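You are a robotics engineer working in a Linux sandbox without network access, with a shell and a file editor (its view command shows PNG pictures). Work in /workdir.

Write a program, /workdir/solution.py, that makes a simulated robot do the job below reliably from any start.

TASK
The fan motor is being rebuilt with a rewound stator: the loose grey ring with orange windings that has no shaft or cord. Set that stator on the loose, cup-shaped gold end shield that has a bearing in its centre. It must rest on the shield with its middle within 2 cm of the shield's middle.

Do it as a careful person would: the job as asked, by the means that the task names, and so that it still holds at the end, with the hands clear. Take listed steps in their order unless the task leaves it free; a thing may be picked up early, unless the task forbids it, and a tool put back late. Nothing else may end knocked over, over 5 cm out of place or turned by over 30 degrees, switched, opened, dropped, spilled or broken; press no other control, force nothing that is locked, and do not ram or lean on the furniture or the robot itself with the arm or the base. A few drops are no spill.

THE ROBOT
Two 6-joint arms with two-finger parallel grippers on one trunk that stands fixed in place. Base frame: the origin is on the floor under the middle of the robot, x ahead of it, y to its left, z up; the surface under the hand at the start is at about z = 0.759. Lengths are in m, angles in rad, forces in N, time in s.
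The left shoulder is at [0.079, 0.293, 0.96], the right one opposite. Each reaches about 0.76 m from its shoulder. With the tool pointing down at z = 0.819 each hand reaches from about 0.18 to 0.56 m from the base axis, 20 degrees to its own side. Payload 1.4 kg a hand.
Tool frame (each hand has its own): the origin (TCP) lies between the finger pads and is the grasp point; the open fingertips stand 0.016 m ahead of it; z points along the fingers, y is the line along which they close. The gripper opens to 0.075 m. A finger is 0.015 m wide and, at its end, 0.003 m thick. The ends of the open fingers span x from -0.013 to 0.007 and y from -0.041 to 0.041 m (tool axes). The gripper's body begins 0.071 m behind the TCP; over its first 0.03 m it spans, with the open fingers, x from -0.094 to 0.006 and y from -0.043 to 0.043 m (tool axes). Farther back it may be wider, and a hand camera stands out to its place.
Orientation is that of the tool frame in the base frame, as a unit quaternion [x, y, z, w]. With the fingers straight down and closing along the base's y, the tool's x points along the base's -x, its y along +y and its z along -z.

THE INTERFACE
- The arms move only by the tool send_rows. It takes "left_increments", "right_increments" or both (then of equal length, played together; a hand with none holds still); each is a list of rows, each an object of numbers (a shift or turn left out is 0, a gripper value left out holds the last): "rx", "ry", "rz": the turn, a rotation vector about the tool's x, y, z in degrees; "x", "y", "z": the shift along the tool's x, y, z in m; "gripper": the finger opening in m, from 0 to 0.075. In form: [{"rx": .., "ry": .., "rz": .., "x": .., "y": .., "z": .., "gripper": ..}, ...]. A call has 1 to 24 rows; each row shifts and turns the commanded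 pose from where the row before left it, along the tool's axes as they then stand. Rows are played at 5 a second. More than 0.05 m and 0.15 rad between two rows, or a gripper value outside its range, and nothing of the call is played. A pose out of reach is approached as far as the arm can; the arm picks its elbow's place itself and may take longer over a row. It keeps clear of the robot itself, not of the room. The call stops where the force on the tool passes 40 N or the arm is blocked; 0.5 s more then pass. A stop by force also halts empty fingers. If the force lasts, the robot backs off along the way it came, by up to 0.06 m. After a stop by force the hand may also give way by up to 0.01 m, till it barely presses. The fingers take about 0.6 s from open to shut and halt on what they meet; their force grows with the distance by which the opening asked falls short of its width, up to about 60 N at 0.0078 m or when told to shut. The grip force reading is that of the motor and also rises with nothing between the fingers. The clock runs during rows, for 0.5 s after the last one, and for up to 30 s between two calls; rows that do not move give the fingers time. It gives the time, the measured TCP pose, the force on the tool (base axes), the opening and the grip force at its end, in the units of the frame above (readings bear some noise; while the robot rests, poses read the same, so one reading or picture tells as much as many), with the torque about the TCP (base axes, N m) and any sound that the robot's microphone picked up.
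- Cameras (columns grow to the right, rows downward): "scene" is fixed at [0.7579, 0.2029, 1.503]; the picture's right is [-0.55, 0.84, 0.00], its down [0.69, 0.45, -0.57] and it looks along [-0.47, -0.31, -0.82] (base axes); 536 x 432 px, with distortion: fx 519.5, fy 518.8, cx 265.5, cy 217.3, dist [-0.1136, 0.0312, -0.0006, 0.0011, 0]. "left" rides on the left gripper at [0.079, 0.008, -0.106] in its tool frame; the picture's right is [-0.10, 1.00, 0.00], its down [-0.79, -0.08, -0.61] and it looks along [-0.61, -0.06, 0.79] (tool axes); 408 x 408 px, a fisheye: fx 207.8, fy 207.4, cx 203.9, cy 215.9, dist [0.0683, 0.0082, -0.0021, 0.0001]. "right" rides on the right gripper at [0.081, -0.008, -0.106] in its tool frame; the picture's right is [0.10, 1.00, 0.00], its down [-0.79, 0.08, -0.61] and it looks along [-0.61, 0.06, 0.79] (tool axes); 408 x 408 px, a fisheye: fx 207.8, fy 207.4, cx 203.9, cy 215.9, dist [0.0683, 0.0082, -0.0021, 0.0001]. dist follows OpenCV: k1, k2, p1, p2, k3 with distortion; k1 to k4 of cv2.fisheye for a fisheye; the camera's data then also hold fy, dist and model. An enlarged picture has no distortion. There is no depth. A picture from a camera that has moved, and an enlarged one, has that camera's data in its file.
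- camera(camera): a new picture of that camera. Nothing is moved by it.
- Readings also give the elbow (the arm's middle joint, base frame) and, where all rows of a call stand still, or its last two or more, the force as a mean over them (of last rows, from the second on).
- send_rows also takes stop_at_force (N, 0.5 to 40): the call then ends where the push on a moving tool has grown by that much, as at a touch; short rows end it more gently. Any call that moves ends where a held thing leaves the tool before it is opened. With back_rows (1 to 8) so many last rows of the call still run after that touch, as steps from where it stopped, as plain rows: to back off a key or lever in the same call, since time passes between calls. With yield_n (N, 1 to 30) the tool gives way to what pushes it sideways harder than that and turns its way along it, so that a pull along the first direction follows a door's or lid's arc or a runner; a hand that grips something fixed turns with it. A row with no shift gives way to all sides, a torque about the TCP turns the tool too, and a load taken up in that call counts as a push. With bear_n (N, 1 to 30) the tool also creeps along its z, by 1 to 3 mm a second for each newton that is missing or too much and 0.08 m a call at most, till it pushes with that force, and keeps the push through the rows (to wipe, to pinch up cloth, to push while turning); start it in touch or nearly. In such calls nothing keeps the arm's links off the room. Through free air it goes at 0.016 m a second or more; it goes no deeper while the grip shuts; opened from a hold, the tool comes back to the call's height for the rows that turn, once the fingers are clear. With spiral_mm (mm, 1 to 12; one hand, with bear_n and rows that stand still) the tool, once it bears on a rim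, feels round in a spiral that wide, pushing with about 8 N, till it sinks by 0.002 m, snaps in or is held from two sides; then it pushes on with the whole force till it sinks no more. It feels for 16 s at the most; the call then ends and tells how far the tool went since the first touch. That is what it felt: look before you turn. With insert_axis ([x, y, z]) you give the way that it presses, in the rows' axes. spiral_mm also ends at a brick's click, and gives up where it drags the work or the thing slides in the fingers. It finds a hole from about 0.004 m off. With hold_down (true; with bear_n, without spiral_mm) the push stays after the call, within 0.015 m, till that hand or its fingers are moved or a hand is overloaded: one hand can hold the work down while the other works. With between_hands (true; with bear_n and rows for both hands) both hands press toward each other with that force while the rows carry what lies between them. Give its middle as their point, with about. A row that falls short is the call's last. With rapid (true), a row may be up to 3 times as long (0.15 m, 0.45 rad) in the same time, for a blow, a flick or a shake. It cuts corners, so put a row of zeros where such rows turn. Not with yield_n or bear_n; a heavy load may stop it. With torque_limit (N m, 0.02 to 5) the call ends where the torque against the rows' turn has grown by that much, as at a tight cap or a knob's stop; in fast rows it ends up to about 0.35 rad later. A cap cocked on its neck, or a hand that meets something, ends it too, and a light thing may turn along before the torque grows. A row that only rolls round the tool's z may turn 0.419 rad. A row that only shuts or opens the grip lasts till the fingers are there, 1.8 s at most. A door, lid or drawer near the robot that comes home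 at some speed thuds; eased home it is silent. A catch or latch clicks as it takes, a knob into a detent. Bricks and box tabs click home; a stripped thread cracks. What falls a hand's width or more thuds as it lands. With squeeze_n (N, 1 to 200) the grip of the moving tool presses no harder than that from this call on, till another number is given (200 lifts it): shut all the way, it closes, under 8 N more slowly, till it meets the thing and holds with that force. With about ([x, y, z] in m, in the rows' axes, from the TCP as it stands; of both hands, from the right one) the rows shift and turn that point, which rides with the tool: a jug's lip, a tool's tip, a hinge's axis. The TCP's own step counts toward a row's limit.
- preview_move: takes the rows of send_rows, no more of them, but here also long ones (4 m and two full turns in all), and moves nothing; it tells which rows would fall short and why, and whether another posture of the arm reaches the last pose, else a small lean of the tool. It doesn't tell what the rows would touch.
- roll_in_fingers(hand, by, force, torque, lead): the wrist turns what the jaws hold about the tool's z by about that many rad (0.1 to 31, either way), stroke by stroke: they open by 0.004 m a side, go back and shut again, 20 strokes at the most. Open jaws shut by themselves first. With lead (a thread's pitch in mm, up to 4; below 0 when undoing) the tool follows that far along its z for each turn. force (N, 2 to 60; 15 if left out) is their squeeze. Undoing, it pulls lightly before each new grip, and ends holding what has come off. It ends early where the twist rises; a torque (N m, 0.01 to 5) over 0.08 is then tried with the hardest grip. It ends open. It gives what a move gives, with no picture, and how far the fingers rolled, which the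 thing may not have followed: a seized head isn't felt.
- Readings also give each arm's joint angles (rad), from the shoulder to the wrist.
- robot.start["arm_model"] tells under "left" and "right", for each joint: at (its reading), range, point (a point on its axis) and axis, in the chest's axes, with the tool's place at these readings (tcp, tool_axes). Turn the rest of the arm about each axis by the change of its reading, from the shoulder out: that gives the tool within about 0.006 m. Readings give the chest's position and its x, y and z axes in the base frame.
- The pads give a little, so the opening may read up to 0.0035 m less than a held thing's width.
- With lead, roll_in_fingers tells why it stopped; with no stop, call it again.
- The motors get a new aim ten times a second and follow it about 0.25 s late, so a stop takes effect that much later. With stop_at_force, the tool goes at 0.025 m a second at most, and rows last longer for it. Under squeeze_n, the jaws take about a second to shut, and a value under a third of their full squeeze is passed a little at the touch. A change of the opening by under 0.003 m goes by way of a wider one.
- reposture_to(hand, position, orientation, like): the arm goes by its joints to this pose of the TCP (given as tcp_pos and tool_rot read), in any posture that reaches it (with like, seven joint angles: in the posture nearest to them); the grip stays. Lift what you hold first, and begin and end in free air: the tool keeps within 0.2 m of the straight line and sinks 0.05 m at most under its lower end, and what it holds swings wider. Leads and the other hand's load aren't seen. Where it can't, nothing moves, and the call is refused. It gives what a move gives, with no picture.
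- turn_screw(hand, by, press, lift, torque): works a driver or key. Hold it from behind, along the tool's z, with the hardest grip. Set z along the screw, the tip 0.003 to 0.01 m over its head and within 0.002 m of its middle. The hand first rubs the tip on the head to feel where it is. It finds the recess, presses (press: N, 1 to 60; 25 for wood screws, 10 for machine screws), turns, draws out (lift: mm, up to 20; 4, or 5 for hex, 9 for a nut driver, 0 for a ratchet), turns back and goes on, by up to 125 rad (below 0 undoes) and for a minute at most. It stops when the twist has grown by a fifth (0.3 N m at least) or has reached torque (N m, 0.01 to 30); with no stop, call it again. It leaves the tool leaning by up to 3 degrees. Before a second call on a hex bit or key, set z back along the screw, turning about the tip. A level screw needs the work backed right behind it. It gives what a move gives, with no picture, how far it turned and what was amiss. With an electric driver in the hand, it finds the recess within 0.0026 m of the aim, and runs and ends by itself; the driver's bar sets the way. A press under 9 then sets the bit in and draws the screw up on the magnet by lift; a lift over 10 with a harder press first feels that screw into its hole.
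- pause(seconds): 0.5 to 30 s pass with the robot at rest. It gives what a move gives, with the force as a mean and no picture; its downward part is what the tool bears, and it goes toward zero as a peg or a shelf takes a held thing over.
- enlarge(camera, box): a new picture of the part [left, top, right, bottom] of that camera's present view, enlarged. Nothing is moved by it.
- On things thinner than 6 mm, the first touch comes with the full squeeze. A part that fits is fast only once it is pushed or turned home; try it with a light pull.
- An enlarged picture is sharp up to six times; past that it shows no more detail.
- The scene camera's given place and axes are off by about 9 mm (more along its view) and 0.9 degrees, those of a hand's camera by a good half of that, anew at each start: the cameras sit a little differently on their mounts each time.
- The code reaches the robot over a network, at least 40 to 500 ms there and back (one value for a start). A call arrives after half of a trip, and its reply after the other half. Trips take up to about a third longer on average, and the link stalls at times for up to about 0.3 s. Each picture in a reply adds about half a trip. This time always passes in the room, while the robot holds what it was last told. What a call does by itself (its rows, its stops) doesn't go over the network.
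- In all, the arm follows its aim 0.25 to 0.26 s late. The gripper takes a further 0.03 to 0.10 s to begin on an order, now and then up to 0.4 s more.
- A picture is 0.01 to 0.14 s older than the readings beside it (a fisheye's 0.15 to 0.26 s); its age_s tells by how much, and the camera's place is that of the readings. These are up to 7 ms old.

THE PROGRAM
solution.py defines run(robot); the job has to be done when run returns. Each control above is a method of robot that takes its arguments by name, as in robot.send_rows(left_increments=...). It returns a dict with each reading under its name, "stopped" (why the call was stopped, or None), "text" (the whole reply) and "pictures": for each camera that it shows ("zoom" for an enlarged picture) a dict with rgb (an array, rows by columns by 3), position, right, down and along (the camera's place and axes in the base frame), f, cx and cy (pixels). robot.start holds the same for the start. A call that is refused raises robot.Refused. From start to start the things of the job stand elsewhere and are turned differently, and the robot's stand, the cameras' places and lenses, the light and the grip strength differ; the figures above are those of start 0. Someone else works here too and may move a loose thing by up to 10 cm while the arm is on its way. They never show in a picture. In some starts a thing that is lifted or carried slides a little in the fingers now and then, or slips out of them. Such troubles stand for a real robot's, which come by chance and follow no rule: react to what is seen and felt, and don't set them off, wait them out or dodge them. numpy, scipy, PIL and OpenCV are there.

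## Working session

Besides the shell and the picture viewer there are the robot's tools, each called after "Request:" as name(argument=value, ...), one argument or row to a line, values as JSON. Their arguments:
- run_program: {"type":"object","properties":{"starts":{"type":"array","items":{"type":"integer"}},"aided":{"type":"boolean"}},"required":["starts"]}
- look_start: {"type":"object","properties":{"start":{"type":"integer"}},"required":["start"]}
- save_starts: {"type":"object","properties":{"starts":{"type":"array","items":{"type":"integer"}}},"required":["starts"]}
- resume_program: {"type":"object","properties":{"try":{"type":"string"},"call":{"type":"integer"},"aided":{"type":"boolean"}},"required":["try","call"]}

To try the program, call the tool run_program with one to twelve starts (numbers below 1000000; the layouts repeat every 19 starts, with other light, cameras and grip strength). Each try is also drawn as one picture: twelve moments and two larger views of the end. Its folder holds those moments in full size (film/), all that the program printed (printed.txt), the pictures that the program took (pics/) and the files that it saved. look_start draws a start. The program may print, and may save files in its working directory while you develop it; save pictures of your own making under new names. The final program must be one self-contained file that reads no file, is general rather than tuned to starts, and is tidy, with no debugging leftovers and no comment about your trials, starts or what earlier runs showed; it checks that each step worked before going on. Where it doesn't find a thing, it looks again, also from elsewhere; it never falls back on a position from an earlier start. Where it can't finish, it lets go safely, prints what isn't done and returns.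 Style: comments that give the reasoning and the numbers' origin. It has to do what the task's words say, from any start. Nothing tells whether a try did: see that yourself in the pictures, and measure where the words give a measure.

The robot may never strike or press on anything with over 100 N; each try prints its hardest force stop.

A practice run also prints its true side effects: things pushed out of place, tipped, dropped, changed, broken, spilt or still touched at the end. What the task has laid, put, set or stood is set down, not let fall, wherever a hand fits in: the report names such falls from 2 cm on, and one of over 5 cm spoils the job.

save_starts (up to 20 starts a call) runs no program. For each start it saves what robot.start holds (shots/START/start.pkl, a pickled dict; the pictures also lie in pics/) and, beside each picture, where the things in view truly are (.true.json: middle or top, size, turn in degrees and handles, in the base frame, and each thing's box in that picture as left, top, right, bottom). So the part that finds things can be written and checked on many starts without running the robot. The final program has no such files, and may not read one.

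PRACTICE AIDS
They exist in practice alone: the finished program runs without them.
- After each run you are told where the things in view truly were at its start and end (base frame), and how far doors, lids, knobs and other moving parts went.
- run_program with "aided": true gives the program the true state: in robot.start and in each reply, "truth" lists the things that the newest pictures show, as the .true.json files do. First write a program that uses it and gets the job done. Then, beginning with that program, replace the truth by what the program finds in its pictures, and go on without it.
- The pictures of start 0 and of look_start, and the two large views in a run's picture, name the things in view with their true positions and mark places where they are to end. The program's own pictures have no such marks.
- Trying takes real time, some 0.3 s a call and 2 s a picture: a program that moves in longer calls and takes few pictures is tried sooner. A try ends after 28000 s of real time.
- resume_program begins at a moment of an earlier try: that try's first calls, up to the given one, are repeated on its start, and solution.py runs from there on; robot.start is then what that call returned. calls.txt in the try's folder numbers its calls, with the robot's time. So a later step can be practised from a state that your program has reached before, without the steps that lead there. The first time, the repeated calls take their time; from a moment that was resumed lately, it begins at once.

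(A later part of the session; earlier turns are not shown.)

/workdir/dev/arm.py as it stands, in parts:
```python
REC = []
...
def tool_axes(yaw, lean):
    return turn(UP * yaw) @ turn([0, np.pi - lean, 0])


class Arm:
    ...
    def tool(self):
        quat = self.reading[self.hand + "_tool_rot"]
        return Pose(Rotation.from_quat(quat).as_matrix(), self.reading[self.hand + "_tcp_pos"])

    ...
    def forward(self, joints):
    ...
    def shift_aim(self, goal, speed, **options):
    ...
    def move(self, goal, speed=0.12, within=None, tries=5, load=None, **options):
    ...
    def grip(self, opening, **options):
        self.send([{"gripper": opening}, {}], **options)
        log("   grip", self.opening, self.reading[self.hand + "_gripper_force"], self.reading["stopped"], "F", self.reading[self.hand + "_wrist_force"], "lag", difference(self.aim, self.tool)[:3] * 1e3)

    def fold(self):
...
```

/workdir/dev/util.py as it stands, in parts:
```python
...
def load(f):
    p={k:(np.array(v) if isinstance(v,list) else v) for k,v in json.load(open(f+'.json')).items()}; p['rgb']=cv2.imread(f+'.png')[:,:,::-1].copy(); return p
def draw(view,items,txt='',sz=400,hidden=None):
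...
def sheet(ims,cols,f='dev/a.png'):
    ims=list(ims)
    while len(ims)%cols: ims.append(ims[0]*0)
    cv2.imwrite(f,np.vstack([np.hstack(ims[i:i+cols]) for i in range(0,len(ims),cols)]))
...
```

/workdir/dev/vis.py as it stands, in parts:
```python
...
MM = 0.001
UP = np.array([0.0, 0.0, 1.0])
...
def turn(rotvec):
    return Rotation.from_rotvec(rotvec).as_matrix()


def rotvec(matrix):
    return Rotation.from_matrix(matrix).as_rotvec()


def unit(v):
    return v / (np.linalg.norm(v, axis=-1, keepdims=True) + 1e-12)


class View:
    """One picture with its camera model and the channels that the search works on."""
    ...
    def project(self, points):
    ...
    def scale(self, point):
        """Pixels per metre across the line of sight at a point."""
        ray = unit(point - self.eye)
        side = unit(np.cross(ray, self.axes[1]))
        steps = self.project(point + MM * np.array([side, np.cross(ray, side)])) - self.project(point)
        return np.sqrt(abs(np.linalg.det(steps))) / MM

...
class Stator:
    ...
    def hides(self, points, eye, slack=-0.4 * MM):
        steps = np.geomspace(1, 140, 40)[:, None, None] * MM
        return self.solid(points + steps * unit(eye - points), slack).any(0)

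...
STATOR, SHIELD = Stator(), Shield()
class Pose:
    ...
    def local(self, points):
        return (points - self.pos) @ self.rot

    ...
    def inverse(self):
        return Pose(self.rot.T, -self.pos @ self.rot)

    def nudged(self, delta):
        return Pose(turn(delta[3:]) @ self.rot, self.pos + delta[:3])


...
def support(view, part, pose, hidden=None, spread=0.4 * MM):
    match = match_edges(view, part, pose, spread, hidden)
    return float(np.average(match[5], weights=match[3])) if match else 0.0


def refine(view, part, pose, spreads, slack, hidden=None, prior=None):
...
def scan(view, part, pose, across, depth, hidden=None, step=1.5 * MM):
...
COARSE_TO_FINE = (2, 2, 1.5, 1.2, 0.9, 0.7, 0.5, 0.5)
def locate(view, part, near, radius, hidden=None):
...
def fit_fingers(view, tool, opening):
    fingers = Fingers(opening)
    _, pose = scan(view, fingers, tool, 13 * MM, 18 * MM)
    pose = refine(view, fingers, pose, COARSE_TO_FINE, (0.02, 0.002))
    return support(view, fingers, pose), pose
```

View /workdir/dev/a.png

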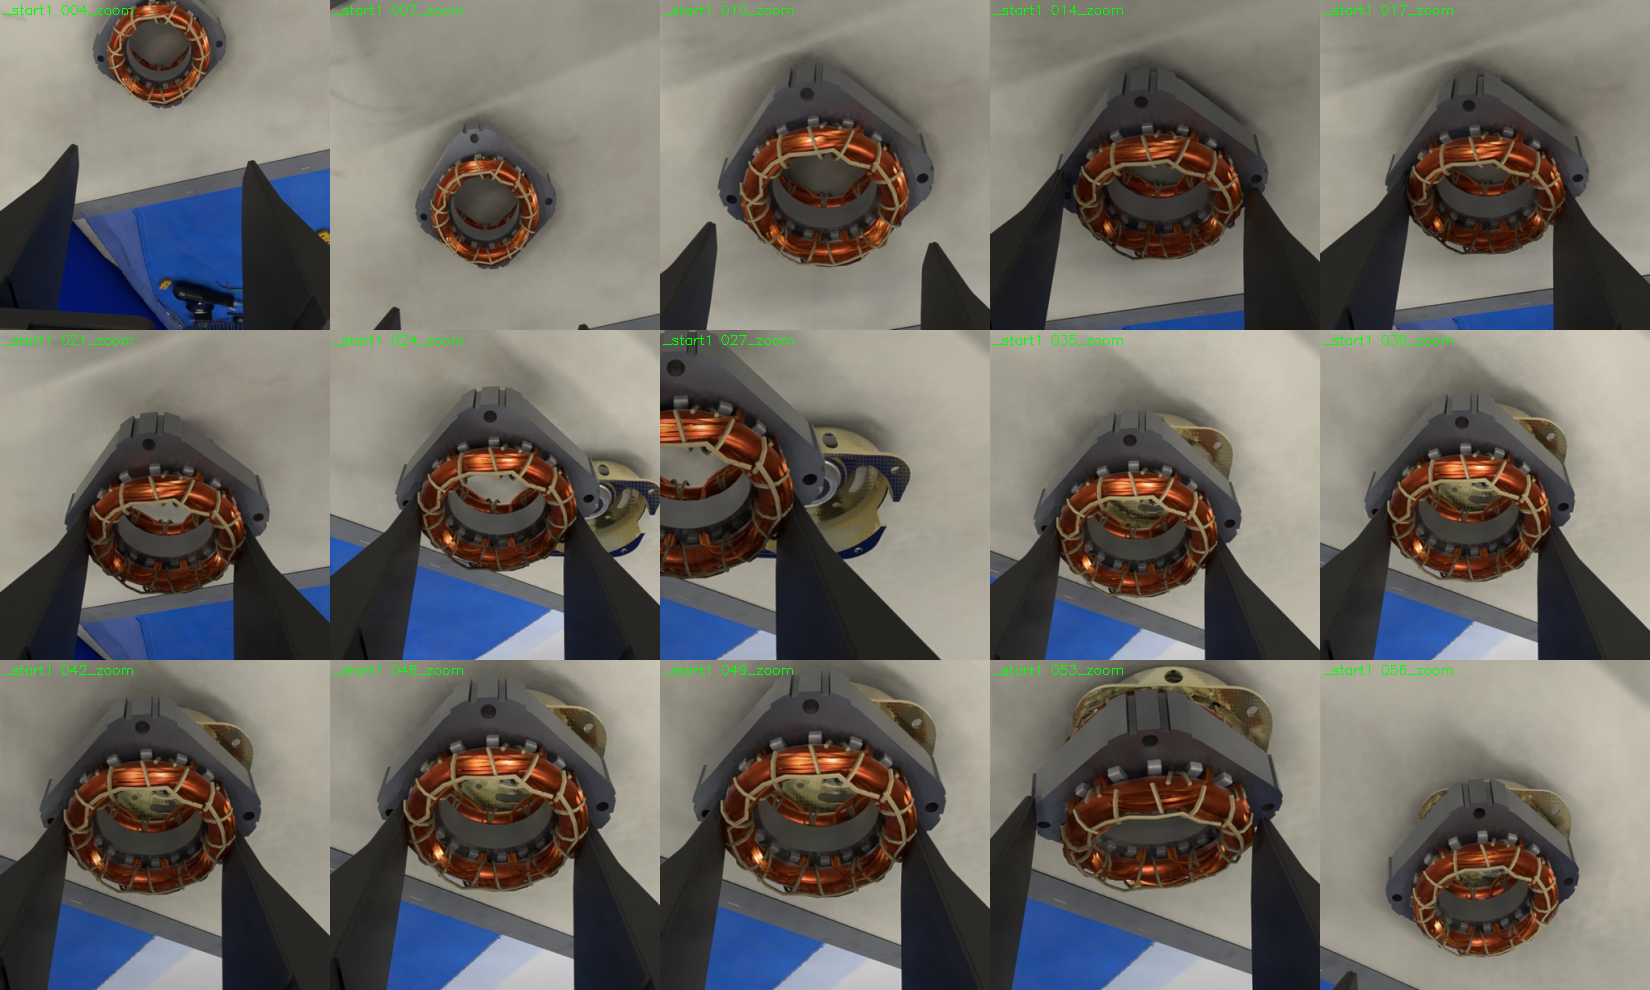

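```bash
cd /workdir; cat runs/009_start1/calls.txt | cut -c1-150 | head -60; cat runs/009_start1/pics/021_zoom.json; echo; cat runs/009_start1/pics/020_right.json; echo; cat runs/009_start12/printed.txt | cut -c1-200
```

```text
1 1.9 s reposture_to
2 4.1 s send_rows
3 4.5 s camera
4 5.0 s enlarge
5 5.5 s camera
6 6.0 s enlarge
7 9.4 s send_rows
8 9.8 s camera
9 10.3 s enlarge
10 12.5 s send_rows
11 12.9 s camera
12 13.4 s enlarge
13 15.1 s send_rows
14 15.5 s camera
15 16.0 s enlarge
16 18.9 s send_rows
17 19.3 s camera
18 19.7 s enlarge
19 23.0 s send_rows
20 23.3 s camera
21 23.8 s enlarge
22 24.4 s camera
23 24.9 s enlarge
24 28.3 s send_rows
25 29.6 s send_rows
26 31.0 s send_rows
27 32.0 s send_rows
28 33.2 s send_rows
29 33.5 s camera
30 34.0 s enlarge
31 36.5 s send_rows
32 36.9 s camera
33 37.4 s enlarge
34 40.3 s send_rows
35 40.7 s camera
36 41.2 s enlarge
37 42.6 s send_rows
38 43.0 s camera
39 43.6 s enlarge
40 46.0 s send_rows
41 46.5 s camera
42 47.0 s enlarge
43 48.7 s send_rows
44 49.0 s camera
45 49.5 s enlarge
46 52.8 s send_rows
47 53.2 s camera
48 53.7 s enlarge
{"position": [0.1679, -0.3582, 0.9328], "right": [0.2967, 0.9544, -0.0339], "down": [0.5915, -0.1558, 0.7912], "along": [0.7498, -0.2548, -0.6107], "f": 426.2, "cx": 207.4, "cy": 279.2, "age_s": 0.238}
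{"position": [0.1678, -0.3582, 0.9328], "right": [0.2969, 0.9543, -0.0338], "down": [0.5912, -0.1559, 0.7914], "along": [0.7499, -0.2549, -0.6105], "f": 207.8, "cx": 203.9, "cy": 215.9, "fy": 207.4, "dist": [0.0683, 0.0082, -0.0021, 0.0001], "model": "fisheye", "age_s": 0.258}
fold [ 0.6 -0.8  2.1  1.3  1.6  0. ] None
   move 0 t 5.6 miss [ 0.3  1.1 -2.1] [0.3 0.3 0.5] lag [ -4.7  15.9 -13.6  -2.5  -8.3  -6.6] Fz -2.0
      truth [([0.62, -0.037, 0.782], 9.0, 0), ([0.39, 0.035, 0.771], 50.0, 0)]
mount 0.8081353144777863 [-4.2  1.7 15.1]
      truth [([0.62, -0.037, 0.782], 9.0, 0), ([0.39, 0.035, 0.771], 50.0, 0)]
stator 0.5025907290100549 [7.2 2.5 5.2] [-2.6  1.3] [1.4 5.3 5.1]
off [-6.3 -3.  24.8] -0.5014565884062894
   move 0 t 10.4 miss [-0.5 -1.7 -1.4] [-0.5  0.  -0.3] lag [ 2.  15.3  2.6 -1.4  1.8 -8. ] Fz 0.4
   move 1 t 11.4 miss [0.5 0.4 1.6] [ 0.  -0.2  0. ] lag [ 2.7 12.8  2.9  6.9  3.  -9.1] Fz 0.5
   move 2 t 12.6 miss [-0.5  0.6  0.3] [ 0.2 -0.1 -0.1] lag [ 3.9 -6.1  8.1 -7.4  4.1 -4.8] Fz 0.0
      truth [([0.62, -0.037, 0.782], 9.0, 0), ([0.39, 0.035, 0.771], 50.0, 0)]
stator 0.5741242989301304 vs pred [-1.9  3.9  1.3] [-0.4 -0.  -0.3]
   tool-goal [ 2.4 -4.8 28.2] [0.2 0.1 0.1]
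   move 0 t 15.4 miss [-1.1  1.9 -1.8] [-0.2  0.5 -0.2] lag [ 8.5 18.  -5.1  6.4  9.6  9.9] Fz 3.3
   move 1 t 16.4 miss [-0.1  0.2  0.5] [ 0.2 -0.3  0.2] lag [ 8.2 12.2 -4.6  3.3  6.7  8.5] Fz 1.0
      truth [([0.62, -0.037, 0.782], 9.0, 0), ([0.39, 0.035, 0.771], 50.0, 0)]
stator 0.5952626600970546 vs pred [-0.8  0.7 -0.6] [ 0.2 -0.   0.1]
   tool-goal [ 0.9 -0.8 -0. ] [-0.4  0.3 -0.1]
   grip 0.0613 53.1 None F [-7.1, -4.2, 0.4] lag [-2.9  2.6 -6.3]
      truth [([0.62, -0.038, 0.782], 9.0, 0), ([0.39, 0.035, 0.771], 50.0, 0)]
held 0.5815957983460396 [ 0.  -0.2  0.1] [-0.1  0.2 -0.1] 0.0613
   move 0 t 22.9 miss [ 1.2 -1.1  6.7] [ 0.4 -0.2  0. ] lag [  1.8 -46.7 -20.6 -48.9  -1.6   3. ] Fz -5.7
   move 1 t 23.9 miss [-0.8  0.   1.8] [-0.1 -0.  -0. ] lag [ -2.8 -52.4 -17.4 -46.8  -7.3   3.3] Fz -6.2
      truth [([0.618, -0.034, 0.817], 9.0, 0), ([0.39, 0.035, 0.771], 50.0, 0)]
held 0.5943885903183378 [ 0.2  0.1 -0. ] [-0.  -0.4 -0.2] 0.0613
   move 0 t 27.8 miss [ 0.5 -0.5 -3.7] [-0.   0.2 -0. ] lag [  1.  -38.2  -2.1 -64.7 -14.   -4.9] Fz -4.9
      truth [([0.464, 0.001, 0.818], 29.0, 0), ([0.39, 0.035, 0.771], 50.0, 0)]
held 0.6039757631525338 [ 0.1 -0.2  0.1] [ 0.1 -0.1 -0.3] 0.0613
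      truth [([0.464, 0.001, 0.818], 29.0, 0), ([0.39, 0.035, 0.771], 50.0, 0)]
shield 0.6410221802230172 [0.5 8.8 8.4] [-3.1  0.5] stator on it [ 74.3 -32.2  34.9] [-0.3 -0.3]
   move 0 t 33.2 miss [-1.2 -1.3  0.7] [-0.3  0.4 -0. ] lag [  0.6 -40.7  -4.5 -47.8  -2.7   3.7] Fz -5.1
   move 1 t 34.2 miss [ 1.2  0.7 -0.4] [ 0.  -0.2 -0.2] lag [  1.3 -36.4 -19.4 -41.1   2.4   5.7] Fz -5.3
   move 2 t 35.2 miss [-0.3 -0.2 -1.1] [-0.2  0.2  0. ] lag [  1.7 -17.4 -22.  -46.9   3.3   5.3] Fz -2.7
   move 3 t 36.2 miss [-0.2  0.2 -1.2] [-0.1  0.1  0.1] lag [  2.1 -13.9 -23.5 -36.    2.2   3.6] Fz -3.2
   move 4 t 37.2 miss [ 0.2  0.5 -0.6] [ 0.2 -0.2 -0. ] lag [  2.6 -12.5 -20.  -45.1   2.8  -3.7] Fz -2.3
      truth [([0.39, 0.032, 0.815], 29.0, 1), ([0.39, 0.035, 0.771], 50.0, 0)]
shield 0.6101135881930175 [-0.5 10.5  9.2] [-3.1  0.1] stator on it [ 0.7 -2.6 32. ] [0.2 0.6]
   move 0 t 39.9 miss [-2.  -0.1 -2.2] [0.2 0.2 0. ] lag [  4.4 -12.6   2.9 -67.    0.4   8.3] Fz -3.1
   move 1 t 41.0 miss [ 0.1 -0.3  0.9] [-0.   0.   0.1] lag [  3.3 -15.1   2.1 -63.2  -9.5   6.5] Fz -1.0
   move 2 t 42.8 miss [2.1 0.3 2.6] [-0.1 -0.2 -0.2] lag [  1.9 -32.7  -6.7 -44.9  -5.1  -2.2] Fz -4.6
   move 3 t 44.8 miss [0.9 1.  1.5] [ 0.3 -0.3  0. ] lag [  1.9 -34.3 -19.5 -49.3   3.   -2.9] Fz -6.0
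   move 4 t 46.0 miss [-2.2 -0.8 -1.5] [-0.1  0.3  0.2] lag [  2.7 -36.4 -12.  -61.3  -1.   -2.9] Fz -4.4
      truth [([0.391, 0.036, 0.811], 29.0, 0), ([0.39, 0.035, 0.771], 50.0, 0)]
shield 0.5814310517075505 [ 0.3 10.5  9.7] [-3.1 -0. ] stator on it [ 1.4  1.1 27.9] [-0.1  0. ]
   move 0 t 50.1 miss [-3.1 -4.3 -9.6] [-1.6  1.4 -0.1] lag [  1.4  -3.   -4.8 -36.3  -1.2  -3. ] Fz 0.9
      truth [([0.395, 0.04, 0.806], 29.0, 2), ([0.39, 0.035, 0.771], 50.0, 0)]
held 0.5977094566212774 [-0.1 -0.  -0.1] [-0.2  0.  -0.3] 0.0613
   move 0 t 52.8 miss [-1.6 -3.1 -5.8] [-0.8  0.6 -0.1] lag [ -0.2   5.1  -0.9 -30.8  -0.7  -3.7] Fz 1.2
      truth [([0.397, 0.043, 0.806], 29.0, 3), ([0.39, 0.035, 0.771], 50.0, 0)]
held 0.6098744120161778 [0.6 0.  0.4] [ 0.2 -0.2 -0.1] 0.0613
rest [-0.2 -0.1 -2.7]
      truth [([0.398, 0.044, 0.806], 29.0, 3), ([0.39, 0.035, 0.771], 50.0, 0)]
held 0.6126881969041076 [-0.3  0.4 -0.1] [ 0.  -0.1 -0.1] 0.0613
   grip 0.075 0.0 None F [-0.9, -1.8, 2.5] lag [-0.7 -0.7 -3.3]
      truth [([0.399, 0.045, 0.806], 29.0, 0), ([0.39, 0.035, 0.771], 50.0, 0)]
held 0.5987758479414089 [ 0.2  0.5 -0.7] [-2.2  2.1 -0.2] 0.075
   move 0 t 60.8 miss [0.1 0.9 7.5] [ 0.4 -0.3  0.1] lag [  1.4 -15.  -11.6  13.5   0.7   0.9] Fz -2.3
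      truth [([0.399, 0.045, 0.806], 29.0, 0), ([0.39, 0.035, 0.771], 50.0, 0)]
```

```bash
cd /workdir; cat > dev/t5.py <<'E'
from util import *
from vis import *
ims=[]
for n,(c,yaw) in {'017':([0.268,-0.387,0.782],124),'021':([0.269,-0.388,0.823],124),'024':([0.29,-0.254,0.818],169),'035':([0.305,-0.184,0.813],169)}.items():
    v=View(load('runs/009_start1/pics/%s_zoom'%n)); c=np.array(c)
    s,p=locate(v,STATOR,c,0.04); print(n,s,(p.pos-c)*1e3,np.degrees(rotvec(p.rot)), 'in cam',(p.pos-v.eye)@v.axes.T*1e3, v.picture['f'],v.picture['cx'],v.picture['cy'],v.width,v.height)
    ims.append(draw(v,[(STATOR,p)],n,600))
sheet(ims,2)
E
python3 dev/t5.py
```

```text
017 0.4787425635734624 [ 2.2 -7.7 -0.9] [-1.8 -1.1 35.8] in cam [ -1.1 -18.8 154.2] 423.6 207.4 267.6 408 408
021 0.531239392398584 [ 3.2 -7.6  0.7] [-2.1 -1.6 35.8] in cam [ -1.1 -18.8 154.3] 426.2 207.4 279.2 408 408
024 0.5363382908755163 [5.9 4.8 0.3] [-1.5 -4.7 80.8] in cam [ -0.8 -21.5 154.2] 423.6 208.7 257.4 408 408
035 0.5142162571413935 [ 5.7  5.8 -0.2] [ 0.8 -0.5 80.5] in cam [ -0.8 -21.5 154.2] 429.6 183.8 289.1 408 408
```

View /workdir/dev/a.png

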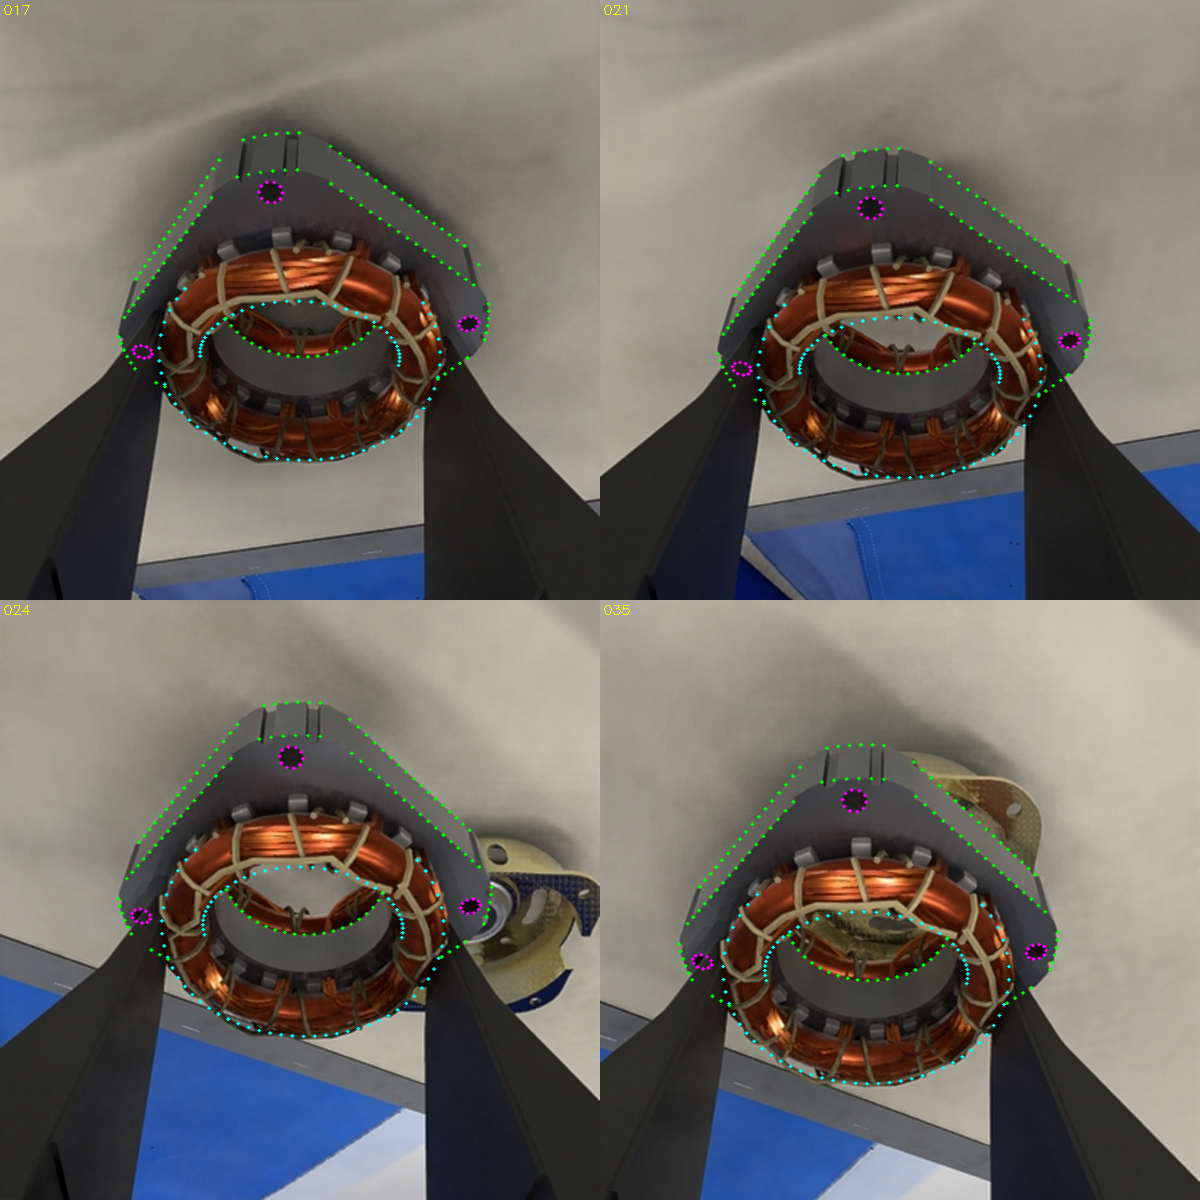

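```bash
cd /workdir; cat > dev/t6.py <<'E'
from util import *
for r in ('009_start1','009_start12'):
    R=pickle.load(open('runs/%s/rec.pkl'%r,'rb')); print(r)
    for x in R: print(x['load'],'want',x['want']*1e3,'got',x['dq']*1e3,'lag',x['lag']*1e3,'jz',x['jz'][1:4]*100)
E
python3 dev/t6.py
```

```text
009_start1
0.0 want [-298.5 -294.5  471.5 -382.4    6.6  108.1] got [-293.4 -294.2  470.5 -382.6   13.4  106.3] lag [-8.1 -8.2  7.  -4.7 -2.8  5.8] jz [-20.6 -25.2  -0.8]
0.0 want [ -18.8   98.5  236.8 -366.2   -0.5  -13.7] got [ -23.9  100.1  236.2 -363.8   -1.6  -12.7] lag [-3.   6.1  7.6 -7.1 -1.7 -3.1] jz [-20.4 -22.4  -1.4]
0.0 want [   3.4   85.1   72.4 -164.7    1.6   -2.8] got [   4.    87.2   74.3 -169.9    0.    -5.9] lag [ 2.4  4.   5.7 -1.9 -0.1 -0.1] jz [-20.4 -20.   -1.6]
1.0 want [  -0.  -119.6  -87.   206.5   -0.    -0. ] got [   1.  -114.3  -92.6  211.     1.     0.5] lag [  1.4 -27.9 -12.4  -2.4  -0.5  -0.7] jz [-20.4 -23.1  -1.5]
1.0 want [ 627.3   44.   -28.1  -10.3  -59.  -239.4] got [ 625.6   30.5  -24.2  -16.4  -65.4 -231.6] lag [  3.2   0.9 -16.2  -6.   -1.8  -8.4] jz [-21.5 -23.4  -1.9]
1.0 want [ 236.   228.9 -214.8   64.9   41.2  232.4] got [ 235.2  230.7 -212.    67.8   44.   226.9] lag [  4.   -3.  -17.6   9.4   2.1   5.5] jz [-25.1 -20.9   0.3]
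1.0 want [ 0.8 -1.7 -2.9 -2.8 -2.8  5.4] got [ 3.  -1.5 -7.2 -6.2 -2.5  1.4] lag [  1.7 -19.4 -13.4   2.   -6.5   9.6] jz [-25.6 -21.4  -0. ]
1.0 want [-2.2 -0.2  4.3  3.3 -0.3  4.1] got [-4.7 -0.7  8.   4.4 -2.1 10. ] lag [ -1.8 -19.   -4.7  11.6  -4.8   3.7] jz [-25.2 -21.    0.3]
1.0 want [ 2.5  0.5 -3.7 -1.1  1.8 -5.9] got [ 4.9 -0.7 -6.7  5.8  2.1 -7.9] lag [  1.8 -17.8 -13.8   4.3   3.1  -2.4] jz [-25.3 -21.1   0.2]
1.0 want [-2.5  1.2  3.  -6.9 -0.3  2. ] got [ -5.7   0.4   0.9 -13.5   0.3   2.1] lag [ -1.  -17.1   0.5   0.7   2.5   5.4] jz [-25.6 -21.4  -0.1]
1.0 want [ 13.   14.8  14.3 -27.4   5.7  12. ] got [ 14.8  16.2  15.9 -30.3  10.4  12.4] lag [ 3.1 -2.5 -1.   3.8 -2.   5. ] jz [-25.5 -20.9  -0. ]
1.0 want [  0.2  40.1  41.3 -91.  -14.8   3.5] got [ 4.   2.6  3.6 -7.7  3.3  5.6] lag [ -0.7  34.9  37.2 -80.4 -29.1   3.1] jz [-25.5 -20.9  -0.1]
1.0 want [ -0.   14.2  11.5 -25.6   0.   -0. ] got [-0.1 -0.5  4.5 -8.5 -1.1 -0.4] lag [ -0.6  49.6  44.5 -97.5 -28.    3.6] jz [-25.6 -20.9  -0.2]
0 want [  -0.  -135.6 -199.2  334.8   -0.    -0. ] got [  -2.6 -121.  -192.8  330.    -2.2   -1.9] lag [  3.1 -14.5  -5.2   5.7  -2.5   2.9] jz [-25.7 -24.2  -0.1]
009_start12
0.0 want [-112.9  662.9 -726.4 -680.7    9.6 -549.8] got [-111.1  654.4 -717.5 -684.    21.9 -547.2] lag [ -4.7  15.9 -13.6  -2.5  -8.3  -6.6] jz [-59.8 -38.4 -13.2]
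0.0 want [  17.4    7.   292.8 -328.9   29.6  -16.3] got [  16.6    7.2  289.3 -330.3   19.5  -14.9] lag [ 2.  15.3  2.6 -1.4  1.8 -8. ] jz [-59.6 -38.1 -13.9]
0.0 want [ 0.8 -0.1  3.3  1.6 10.1 -1.4] got [ 0.1  2.4  3.1  3.3  9.  -0.3] lag [ 2.7 12.8  2.9  6.9  3.  -9.1] jz [-59.5 -37.9 -13.7]
0.0 want [ 0.7 -2.4  0.1 -1.6  1.2 -1.1] got [-0.6  0.6 -5.3  2.8  0.2 -5.4] lag [ 3.9 -6.1  8.1 -7.4  4.1 -4.8] jz [-59.5 -38.  -13.7]
0.0 want [ 11.7  42.4  36.2 -77.9  12.9   7.5] got [  7.1  34.4  49.4 -91.7   7.3   0.8] lag [ 8.5 18.  -5.1  6.4  9.6  9.9] jz [-59.6 -37.5 -13.9]
0.0 want [  4.6   7.9 -12.7  13.5   5.6   6.7] got [  4.9  13.3 -24.6  26.2   8.5   8.1] lag [ 8.2 12.2 -4.6  3.3  6.7  8.5] jz [-59.5 -37.3 -13.6]
1.0 want [ -0.  -55.9 -58.8 114.5  -0.   -0. ] got [  4.4 -45.4 -54.3 105.6   7.    0.1] lag [  1.8 -46.7 -20.6 -48.9  -1.6   3. ] jz [-59.5 -37.9 -13.4]
1.0 want [ -4.4 -10.5  -4.6   9.1  -7.   -0.2] got [-5.7 -5.  -7.4  6.  -9.7 -0.4] lag [ -2.8 -52.4 -17.4 -46.8  -7.3   3.3] jz [-59.6 -38.1 -13.5]
1.0 want [ 172.8 -413.5  749.4 -335.3 -126.  -130. ] got [ 174.9 -422.2  747.8 -327.5 -123.7 -129.9] lag [  1.  -38.2  -2.1 -64.7 -14.   -4.9] jz [-48.5 -35.  -13.6]
1.0 want [183.1 -97.2 163.3 -59.1 127.7 131.8] got [183.5 -93.  166.3 -75.2 128.8 131.2] lag [  0.6 -40.7  -4.5 -47.8  -2.7   3.7] jz [-45.2 -34.  -13.6]
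1.0 want [-0.5 -4.3 -2.9 15.9 -1.2  0.6] got [-1.2 -8.6  0.1 19.9 -6.3 -1.4] lag [  1.3 -36.4 -19.4 -41.1   2.4   5.7] jz [-44.9 -33.9 -13.4]
1.0 want [ 0.7  4.4 -3.1 -3.8  5.1  1.9] got [ 0.3  1.4 -0.6 -8.1  4.5  2.2] lag [  1.7 -17.4 -22.  -46.9   3.3   5.3] jz [-45.1 -34.  -13.5]
1.0 want [ 0.4  3.  -2.5  4.3  0.6 -0.3] got [ 0.1 -0.6 -1.   3.8  1.7  1.4] lag [  2.1 -13.9 -23.5 -36.    2.2   3.6] jz [-45.1 -34.  -13.5]
1.0 want [ 0.4  3.6 -1.6  0.6 -1.1 -1.7] got [-0.2  2.1 -5.   9.9 -1.8 -2.4] lag [  2.6 -12.5 -20.  -45.1   2.8  -3.7] jz [-45.  -33.9 -13.3]
1.0 want [  3.7  11.5  13.6 -35.3  -1.2   5.4] got [  1.9  11.5   2.8 -24.2   1.    1.5] lag [  4.4 -12.6   2.9 -67.    0.4   8.3] jz [-45.3 -33.9 -13.5]
1.0 want [  1.8   0.2  10.7 -11.3  -2.2   3.9] got [  2.9   2.8  11.5 -15.1  -0.5   5.9] lag [  3.3 -15.1   2.1 -63.2  -9.5   6.5] jz [-45.1 -33.7 -13.6]
1.0 want [-1.1 -2.6 -0.7  3.6 -1.7 -1.9] got [ 0.2 -1.   8.1 -4.7 -6.1 -1.2] lag [  1.9 -32.7  -6.7 -44.9  -5.1  -2.2] jz [-45.  -33.5 -13.5]
1.0 want [-1.4 -1.7 -8.7  8.2  4.4 -0.7] got [-1.3 -0.1 -8.  12.4  4.4 -0.1] lag [  1.9 -34.3 -19.5 -49.3   3.   -2.9] jz [-45.  -33.6 -13.4]
1.0 want [-0.  -1.4 -0.9 -4.  -0.  -0.6] got [-0.8  0.5 -8.5 -2.6  4.  -0.5] lag [  2.7 -36.4 -12.  -61.3  -1.   -2.9] jz [-45.3 -33.9 -13.6]
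1.0 want [ -0.   33.   27.1 -59.5  -1.3   1.2] got [  1.2  15.7  32.3 -84.4  -1.2   1.3] lag [  1.4  -3.   -4.8 -36.3  -1.2  -3. ] jz [-45.7 -33.9 -14.4]
1.0 want [ -0.   14.7   6.9 -21.5  -0.    0. ] got [  1.6   6.6   3.2 -27.   -0.6   0.7] lag [ -0.2   5.1  -0.9 -30.8  -0.7  -3.7] jz [-46.  -34.1 -14.7]
0 want [  -0.  -160.2 -137.7  297.9   -0.    -0. ] got [  -1.1 -147.2 -128.5  284.7   -0.1    0.1] lag [  1.4 -15.  -11.6  13.5   0.7   0.9] jz [-46.1 -37.6 -14.6]
```

```bash
cd /workdir; python3 -c "
import pickle
r=pickle.load(open('shots/1/start.pkl','rb'))
for k,v in r.items():
    if k not in('pictures','text','truth'): print(k,v if k!='arm_model' else v['right'])
"; cat dev/base0.py | head -30
```

```text
stopped None
clock 0.0
left_tcp_pos [0.2673, -0.0474, 0.9635]
left_tool_rot [0.002, 1.0, -0.004, -0.002]
left_wrist_force [-0.7, 0.5, 0.2]
left_ft_torque [0.01, -0.01, 0.03]
left_opening 0.0754
left_gripper_force 0.0
left_joint angles [0.942, 0.641, 0.0, 1.044, 1.454, 1.564, 0.939]
left_elbow [0.166, 0.1576, 1.1739]
right_tcp_pos [0.3191, -0.329, 0.9616]
right_tool_rot [-0.005, 1.0, 0.003, 0.003]
right_wrist_force [-0.1, 0.3, -0.3]
right_ft_torque [0.03, 0.0, -0.02]
right_opening 0.075
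right_gripper_force 0.0
right_joint angles [-0.098, 0.12, 0.0, 1.77, 1.246, 1.564, -0.108]
right_elbow [0.1094, -0.3064, 1.2226]
chest position [-0.0001, 0.0002, 0.96]
chest axes [[1.0, -0.0002, 0.0], [0.0002, 1.0, 0.0], [0.0, 0.0, 1.0]]
arm_model {'at': [-0.09756, 0.12008, 0.0, 1.77011, 1.24599, 1.56416, -0.10769], 'range': [[-2.58309, 3.01942], [-1.53589, 2.05949], [0.0, 0.0], [0.03491, 3.05433], [-1.53589, 1.53589], [0.03491, 3.10669], [-2.05949, 2.05949]], 'point': [[0.06, -0.3, -0.0409], [0.0799, -0.3019, 0.0], [0.0799, -0.3019, 0.0], [0.1114, -0.305, 0.2621], [0.3616, -0.3295, 0.2421], [0.4013, -0.3334, 0.1684], [0.3622, -0.3294, 0.1329]], 'axis': [[0.0, 0.0, 1.0], [0.0975, 0.9952, 0.0], [0.0, 0.0, 0.0], [0.0975, 0.9952, 0.0], [0.0975, 0.9952, 0.0], [-0.9952, 0.0975, -0.0055], [0.0062, 0.006, -1.0]], 'slides': [False, False, False, False, False, False, False], 'tcp': [0.3191, -0.329, 0.0016], 'tool_axes': [[-0.9999, -0.01, -0.0062], [-0.01, 0.9999, 0.006], [0.0062, 0.006, -1.0]]}
import numpy as np, pickle, cv2
from scipy.spatial.transform import Rotation as Rot
np.set_printoptions(precision=4,suppress=True,linewidth=200)
def ori(yaw,lean):
    return (Rot.from_euler('z',yaw)*Rot.from_euler('y',np.pi-lean)).as_matrix()
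def project(p,X):
    d=np.asarray(X,float)-p['position']; x,y,z=d@p['right'],d@p['down'],d@p['along']
    m=p.get('model'); fy=p.get('fy',p['f'])
    if m=='fisheye':
        r=np.hypot(x,y)+1e-12; th=np.arctan2(r,z); k=p['dist']
        td=th*(1+k[0]*th**2+k[1]*th**4+k[2]*th**6+k[3]*th**8); a,b=x/r*td,y/r*td
    else:
        a,b=x/z,y/z
        if m=='radial':
            k=p['dist'];r2=a*a+b*b;s=1+k[0]*r2+k[1]*r2*r2
            a,b=a*s+2*k[2]*a*b+k[3]*(r2+2*a*a),b*s+k[2]*(r2+2*b*b)+2*k[3]*a*b
    return np.stack([p['cx']+p['f']*a,p['cy']+fy*b],-1)
class Arm:
    def __init__(s,robot,hand):
        s.robot=robot;s.h=hand;s.r=robot.start; s.p,s.R=s.read(); s.log=[]
    def read(s):
        return np.array(s.r[s.h+'_tcp_pos']),Rot.from_quat(s.r[s.h+'_tool_rot']).as_matrix()
    def rows(s,p,R,step,grip=None):
        rv=Rot.from_matrix(s.R.T@R).as_rotvec(); d=p-s.p
        n=max(1,int(np.ceil(max(np.linalg.norm(d)/step,np.linalg.norm(rv)/0.12))))
        out=[];Rk=s.R
        for k in range(n):
            l=Rk.T@d/n; a=np.degrees(rv/n)
            out.append(dict(x=l[0],y=l[1],z=l[2],rx=a[0],ry=a[1],rz=a[2]))
            if grip is not None: out[-1]['gripper']=grip
```

```bash
cd /workdir; cat > dev/e5.py <<'E'

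import pickle
np.set_printoptions(precision=1, suppress=True, linewidth=200)
log = print
def truth(r, n):
    return [t for t in r['truth'] if t['name'] == n][0]

def track(v, part, pred, hid=None, slack=(0.02, 0.05)):
    fits = [refine(v, part, p, COARSE_TO_FINE, slack, hid) for p in (pred, scan(v, part, pred, 6 * MM, 6 * MM, hid)[1])]
    best = max([(support(v, part, p, hid), p) for p in fits], key=lambda f: f[0])
    if best[0] < 0.45:
        best = max([best, locate(v, part, pred.pos, 0.03, hid)], key=lambda f: f[0])
    return best

def run(robot):
    A = Arm(robot, 'right'); L = Arm(robot, 'left')
    L.fold()
    S = np.array(truth(robot.start, 'rewound stator')['centre']); H = np.array(truth(robot.start, 'front end shield')['centre']) + [0, 0, 0.012]
    def polar(X):
        d = X[:2] - A.base[:2]; return np.linalg.norm(d), np.arctan2(d[1], d[0])
    lean = np.radians(np.interp(max(polar(S)[0], polar(H)[0]), [0.2, 0.3, 0.45, 0.62], [0, 15, 20, 43]))
    mount = np.zeros(3); T = {}
    def zoom(X, half):
        pic = robot.camera(camera='right')['pictures']['right']; v = View(pic, A.tool.rot @ mount)
        u = v.project(X); h = half * v.scale(X)
        r = robot.enlarge(camera='right', box=[int(max(0, u[0] - h)), int(max(0, u[1] - h)), int(min(408, u[0] + h)), int(min(408, u[1] + h))])
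        for t in r['truth']: T[t['name']] = t
        a, b = T['rewound stator'], T['front end shield']; T['d'] = np.array(a['centre']) - b['centre'] - UP * 0.012
        log('      truth', T['d'] * 1e3, a['tilt'], b['centre'])
        return View(r['pictures']['zoom'], A.tool.rot @ mount)
    def level(p):
        c = np.cross(p.rot[:, 2], UP); r = turn(unit(c) * np.arcsin(np.linalg.norm(c))); t = A.tool.pos
        return Pose(r, t - r @ t)
    R = tool_axes(polar(S)[1], lean)
    A.move(Pose(R, S + UP * 0.13))
    v = zoom(A.tool(np.array([0, 0, 0.01])), 0.062); sc, p = fit_fingers(v, A.tool, A.opening); mount = -A.tool.local(p.pos); log('mount', sc, mount * 1e3)
    v = zoom(S, 0.085); sc, p = locate(v, STATOR, S, 0.04); E = level(p)
    tip = np.array([6, 0, 16]) * MM
    up = 7.3 * MM
    back = 0.5 * (up * np.tan(lean) - min(up / max(np.tan(lean), 1e-3), 10.6 * MM * np.cos(lean) + (up - 10.6 * MM * np.sin(lean)) * np.tan(0.7 - lean)))
    fwd = unit(R[:, 2] * [1, 1, 0] - R[:, 0] * [1, 1, 0])
    off = UP * 9 * MM + fwd * back - R @ tip
    for h in (0.03, 0.0):
        A.move(Pose(E.rot.T @ R, (E * p).pos + off + UP * h), 0.05, 1.5 * MM)
        pred = Pose(E.rot.T, A.tool.pos - E.rot.T @ A.tool.pos) * (E * p)
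        sc, p = track(zoom(pred.pos, 0.062), STATOR, pred); E = level(p)
    A.grip(0.0)
    def inhand(g):
        pred = A.tool * g; sc, q = track(zoom(pred.pos, 0.065), STATOR, pred)
        log('held', sc, (q.pos - pred.pos) * 1e3, np.degrees(rotvec(q.rot @ pred.rot.T)), A.opening); return A.tool.inverse() * q
    g = inhand(A.tool.inverse() * p)
    A.move(A.tool.nudged(np.r_[0, 0, 0.05, 0, 0, 0]), 0.04, 4 * MM, load=1.0)
    yawH = polar(H)[1]; RH = turn(UP * (yawH - polar(S)[1])) @ A.tool.rot
    A.move(Pose(RH, H + UP * 0.055 + 0.09 * unit(S - H) - RH @ g.pos), 0.1, 4 * MM)
    # hysteresis loops
    data = []
    q0 = A.inverse(A.aim, A.joints)
    ramp = np.r_[np.arange(0, 24, 3), np.arange(24, -24, -3), np.arange(-24, 25, 3), np.arange(21, -1, -3)] * 1e-3
    sign = np.array([1, 1, -1, 1, 1, 1])
    for d in ramp[1:]:
        A.shift_aim(A.forward(q0 + d * sign)[0], 0.1)
        data.append((q0 + d * sign, A.joints, A.tool.pos, A.forward(A.joints)[0].pos, A.reading['right_wrist_force']))
    pickle.dump(data, open('hyst.pkl', 'wb'))
    A.way = -sign * 1.0
    A.move(Pose(RH, H + UP * 0.04 + 0.09 * unit(S - H) - RH @ g.pos), 0.1, 4 * MM); g = inhand(g)
    held = A.tool * g; v = zoom(H, 0.07)
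    sc, q = locate(v, SHIELD, H, 0.04, lambda X: STATOR.hides(held.local(X), held.local(v.eye), 1.5 * MM)); E = level(q); Q = E * q; log('shield', sc)
    def look():
        nonlocal g, E, Q
        pred = Pose(E.rot.T, A.tool.pos - E.rot.T @ A.tool.pos) * Q
        v = zoom(pred.pos + UP * 0.015, 0.07); s1, held = track(v, STATOR, A.tool * g); g = A.tool.inverse() * held
        s2, q = track(v, SHIELD, pred, lambda X: STATOR.hides(held.local(X), held.local(v.eye), 1.5 * MM), (0.02, 0.02))
        E = level(q); Q = E * q; log('   seen ', (E(held.pos) - Q.pos) * 1e3, np.degrees((E * held).rot[:2, 2]), 'scores %.2f %.2f' % (s1, s2))
    fix = turn(np.cross((E * A.tool * g).rot[:, 2], UP)); rot = E.rot.T @ fix @ E.rot @ A.tool.rot
    A.move(Pose(rot, Q.pos + UP * 0.036 - E.rot @ rot @ g.pos), 0.04); look()
    for attempt in range(6):
        for k in range(5):
            miss = np.array([0, 0, 0.028]) - T['d']
            if np.linalg.norm(miss[:2]) < 1.1 * MM and abs(miss[2]) < 3.1 * MM: break
            A.move(Pose(rot, A.tool.pos + miss), 0.02); look()
        for k in range(3):
            A.move(Pose(rot, A.tool.pos - T['d'] * [1, 1, 0] - UP * 0.005), 0.01); look()
        if T['d'][2] < 0.02: break
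    if T['d'][2] < 0.02:
        for k in range(3):
            A.move(A.tool.nudged(np.r_[0, 0, -0.005, 0, 0, 0]), 0.01); look()
    A.way *= 0; A.load = 0; A.shift_aim(A.tool.nudged(np.r_[0, 0, -0.002, 0, 0, 0]), 0.02)
    A.grip(0.075); look()
    A.move(A.tool.nudged(np.r_[0, 0, 0.08, 0, 0, 0]), 0.05)
    zoom(H, 0.07)
    pickle.dump(REC, open('rec.pkl', 'wb'))
E
cat dev/vis.py dev/arm.py dev/e5.py > solution.py
```

```text
(no output)
```

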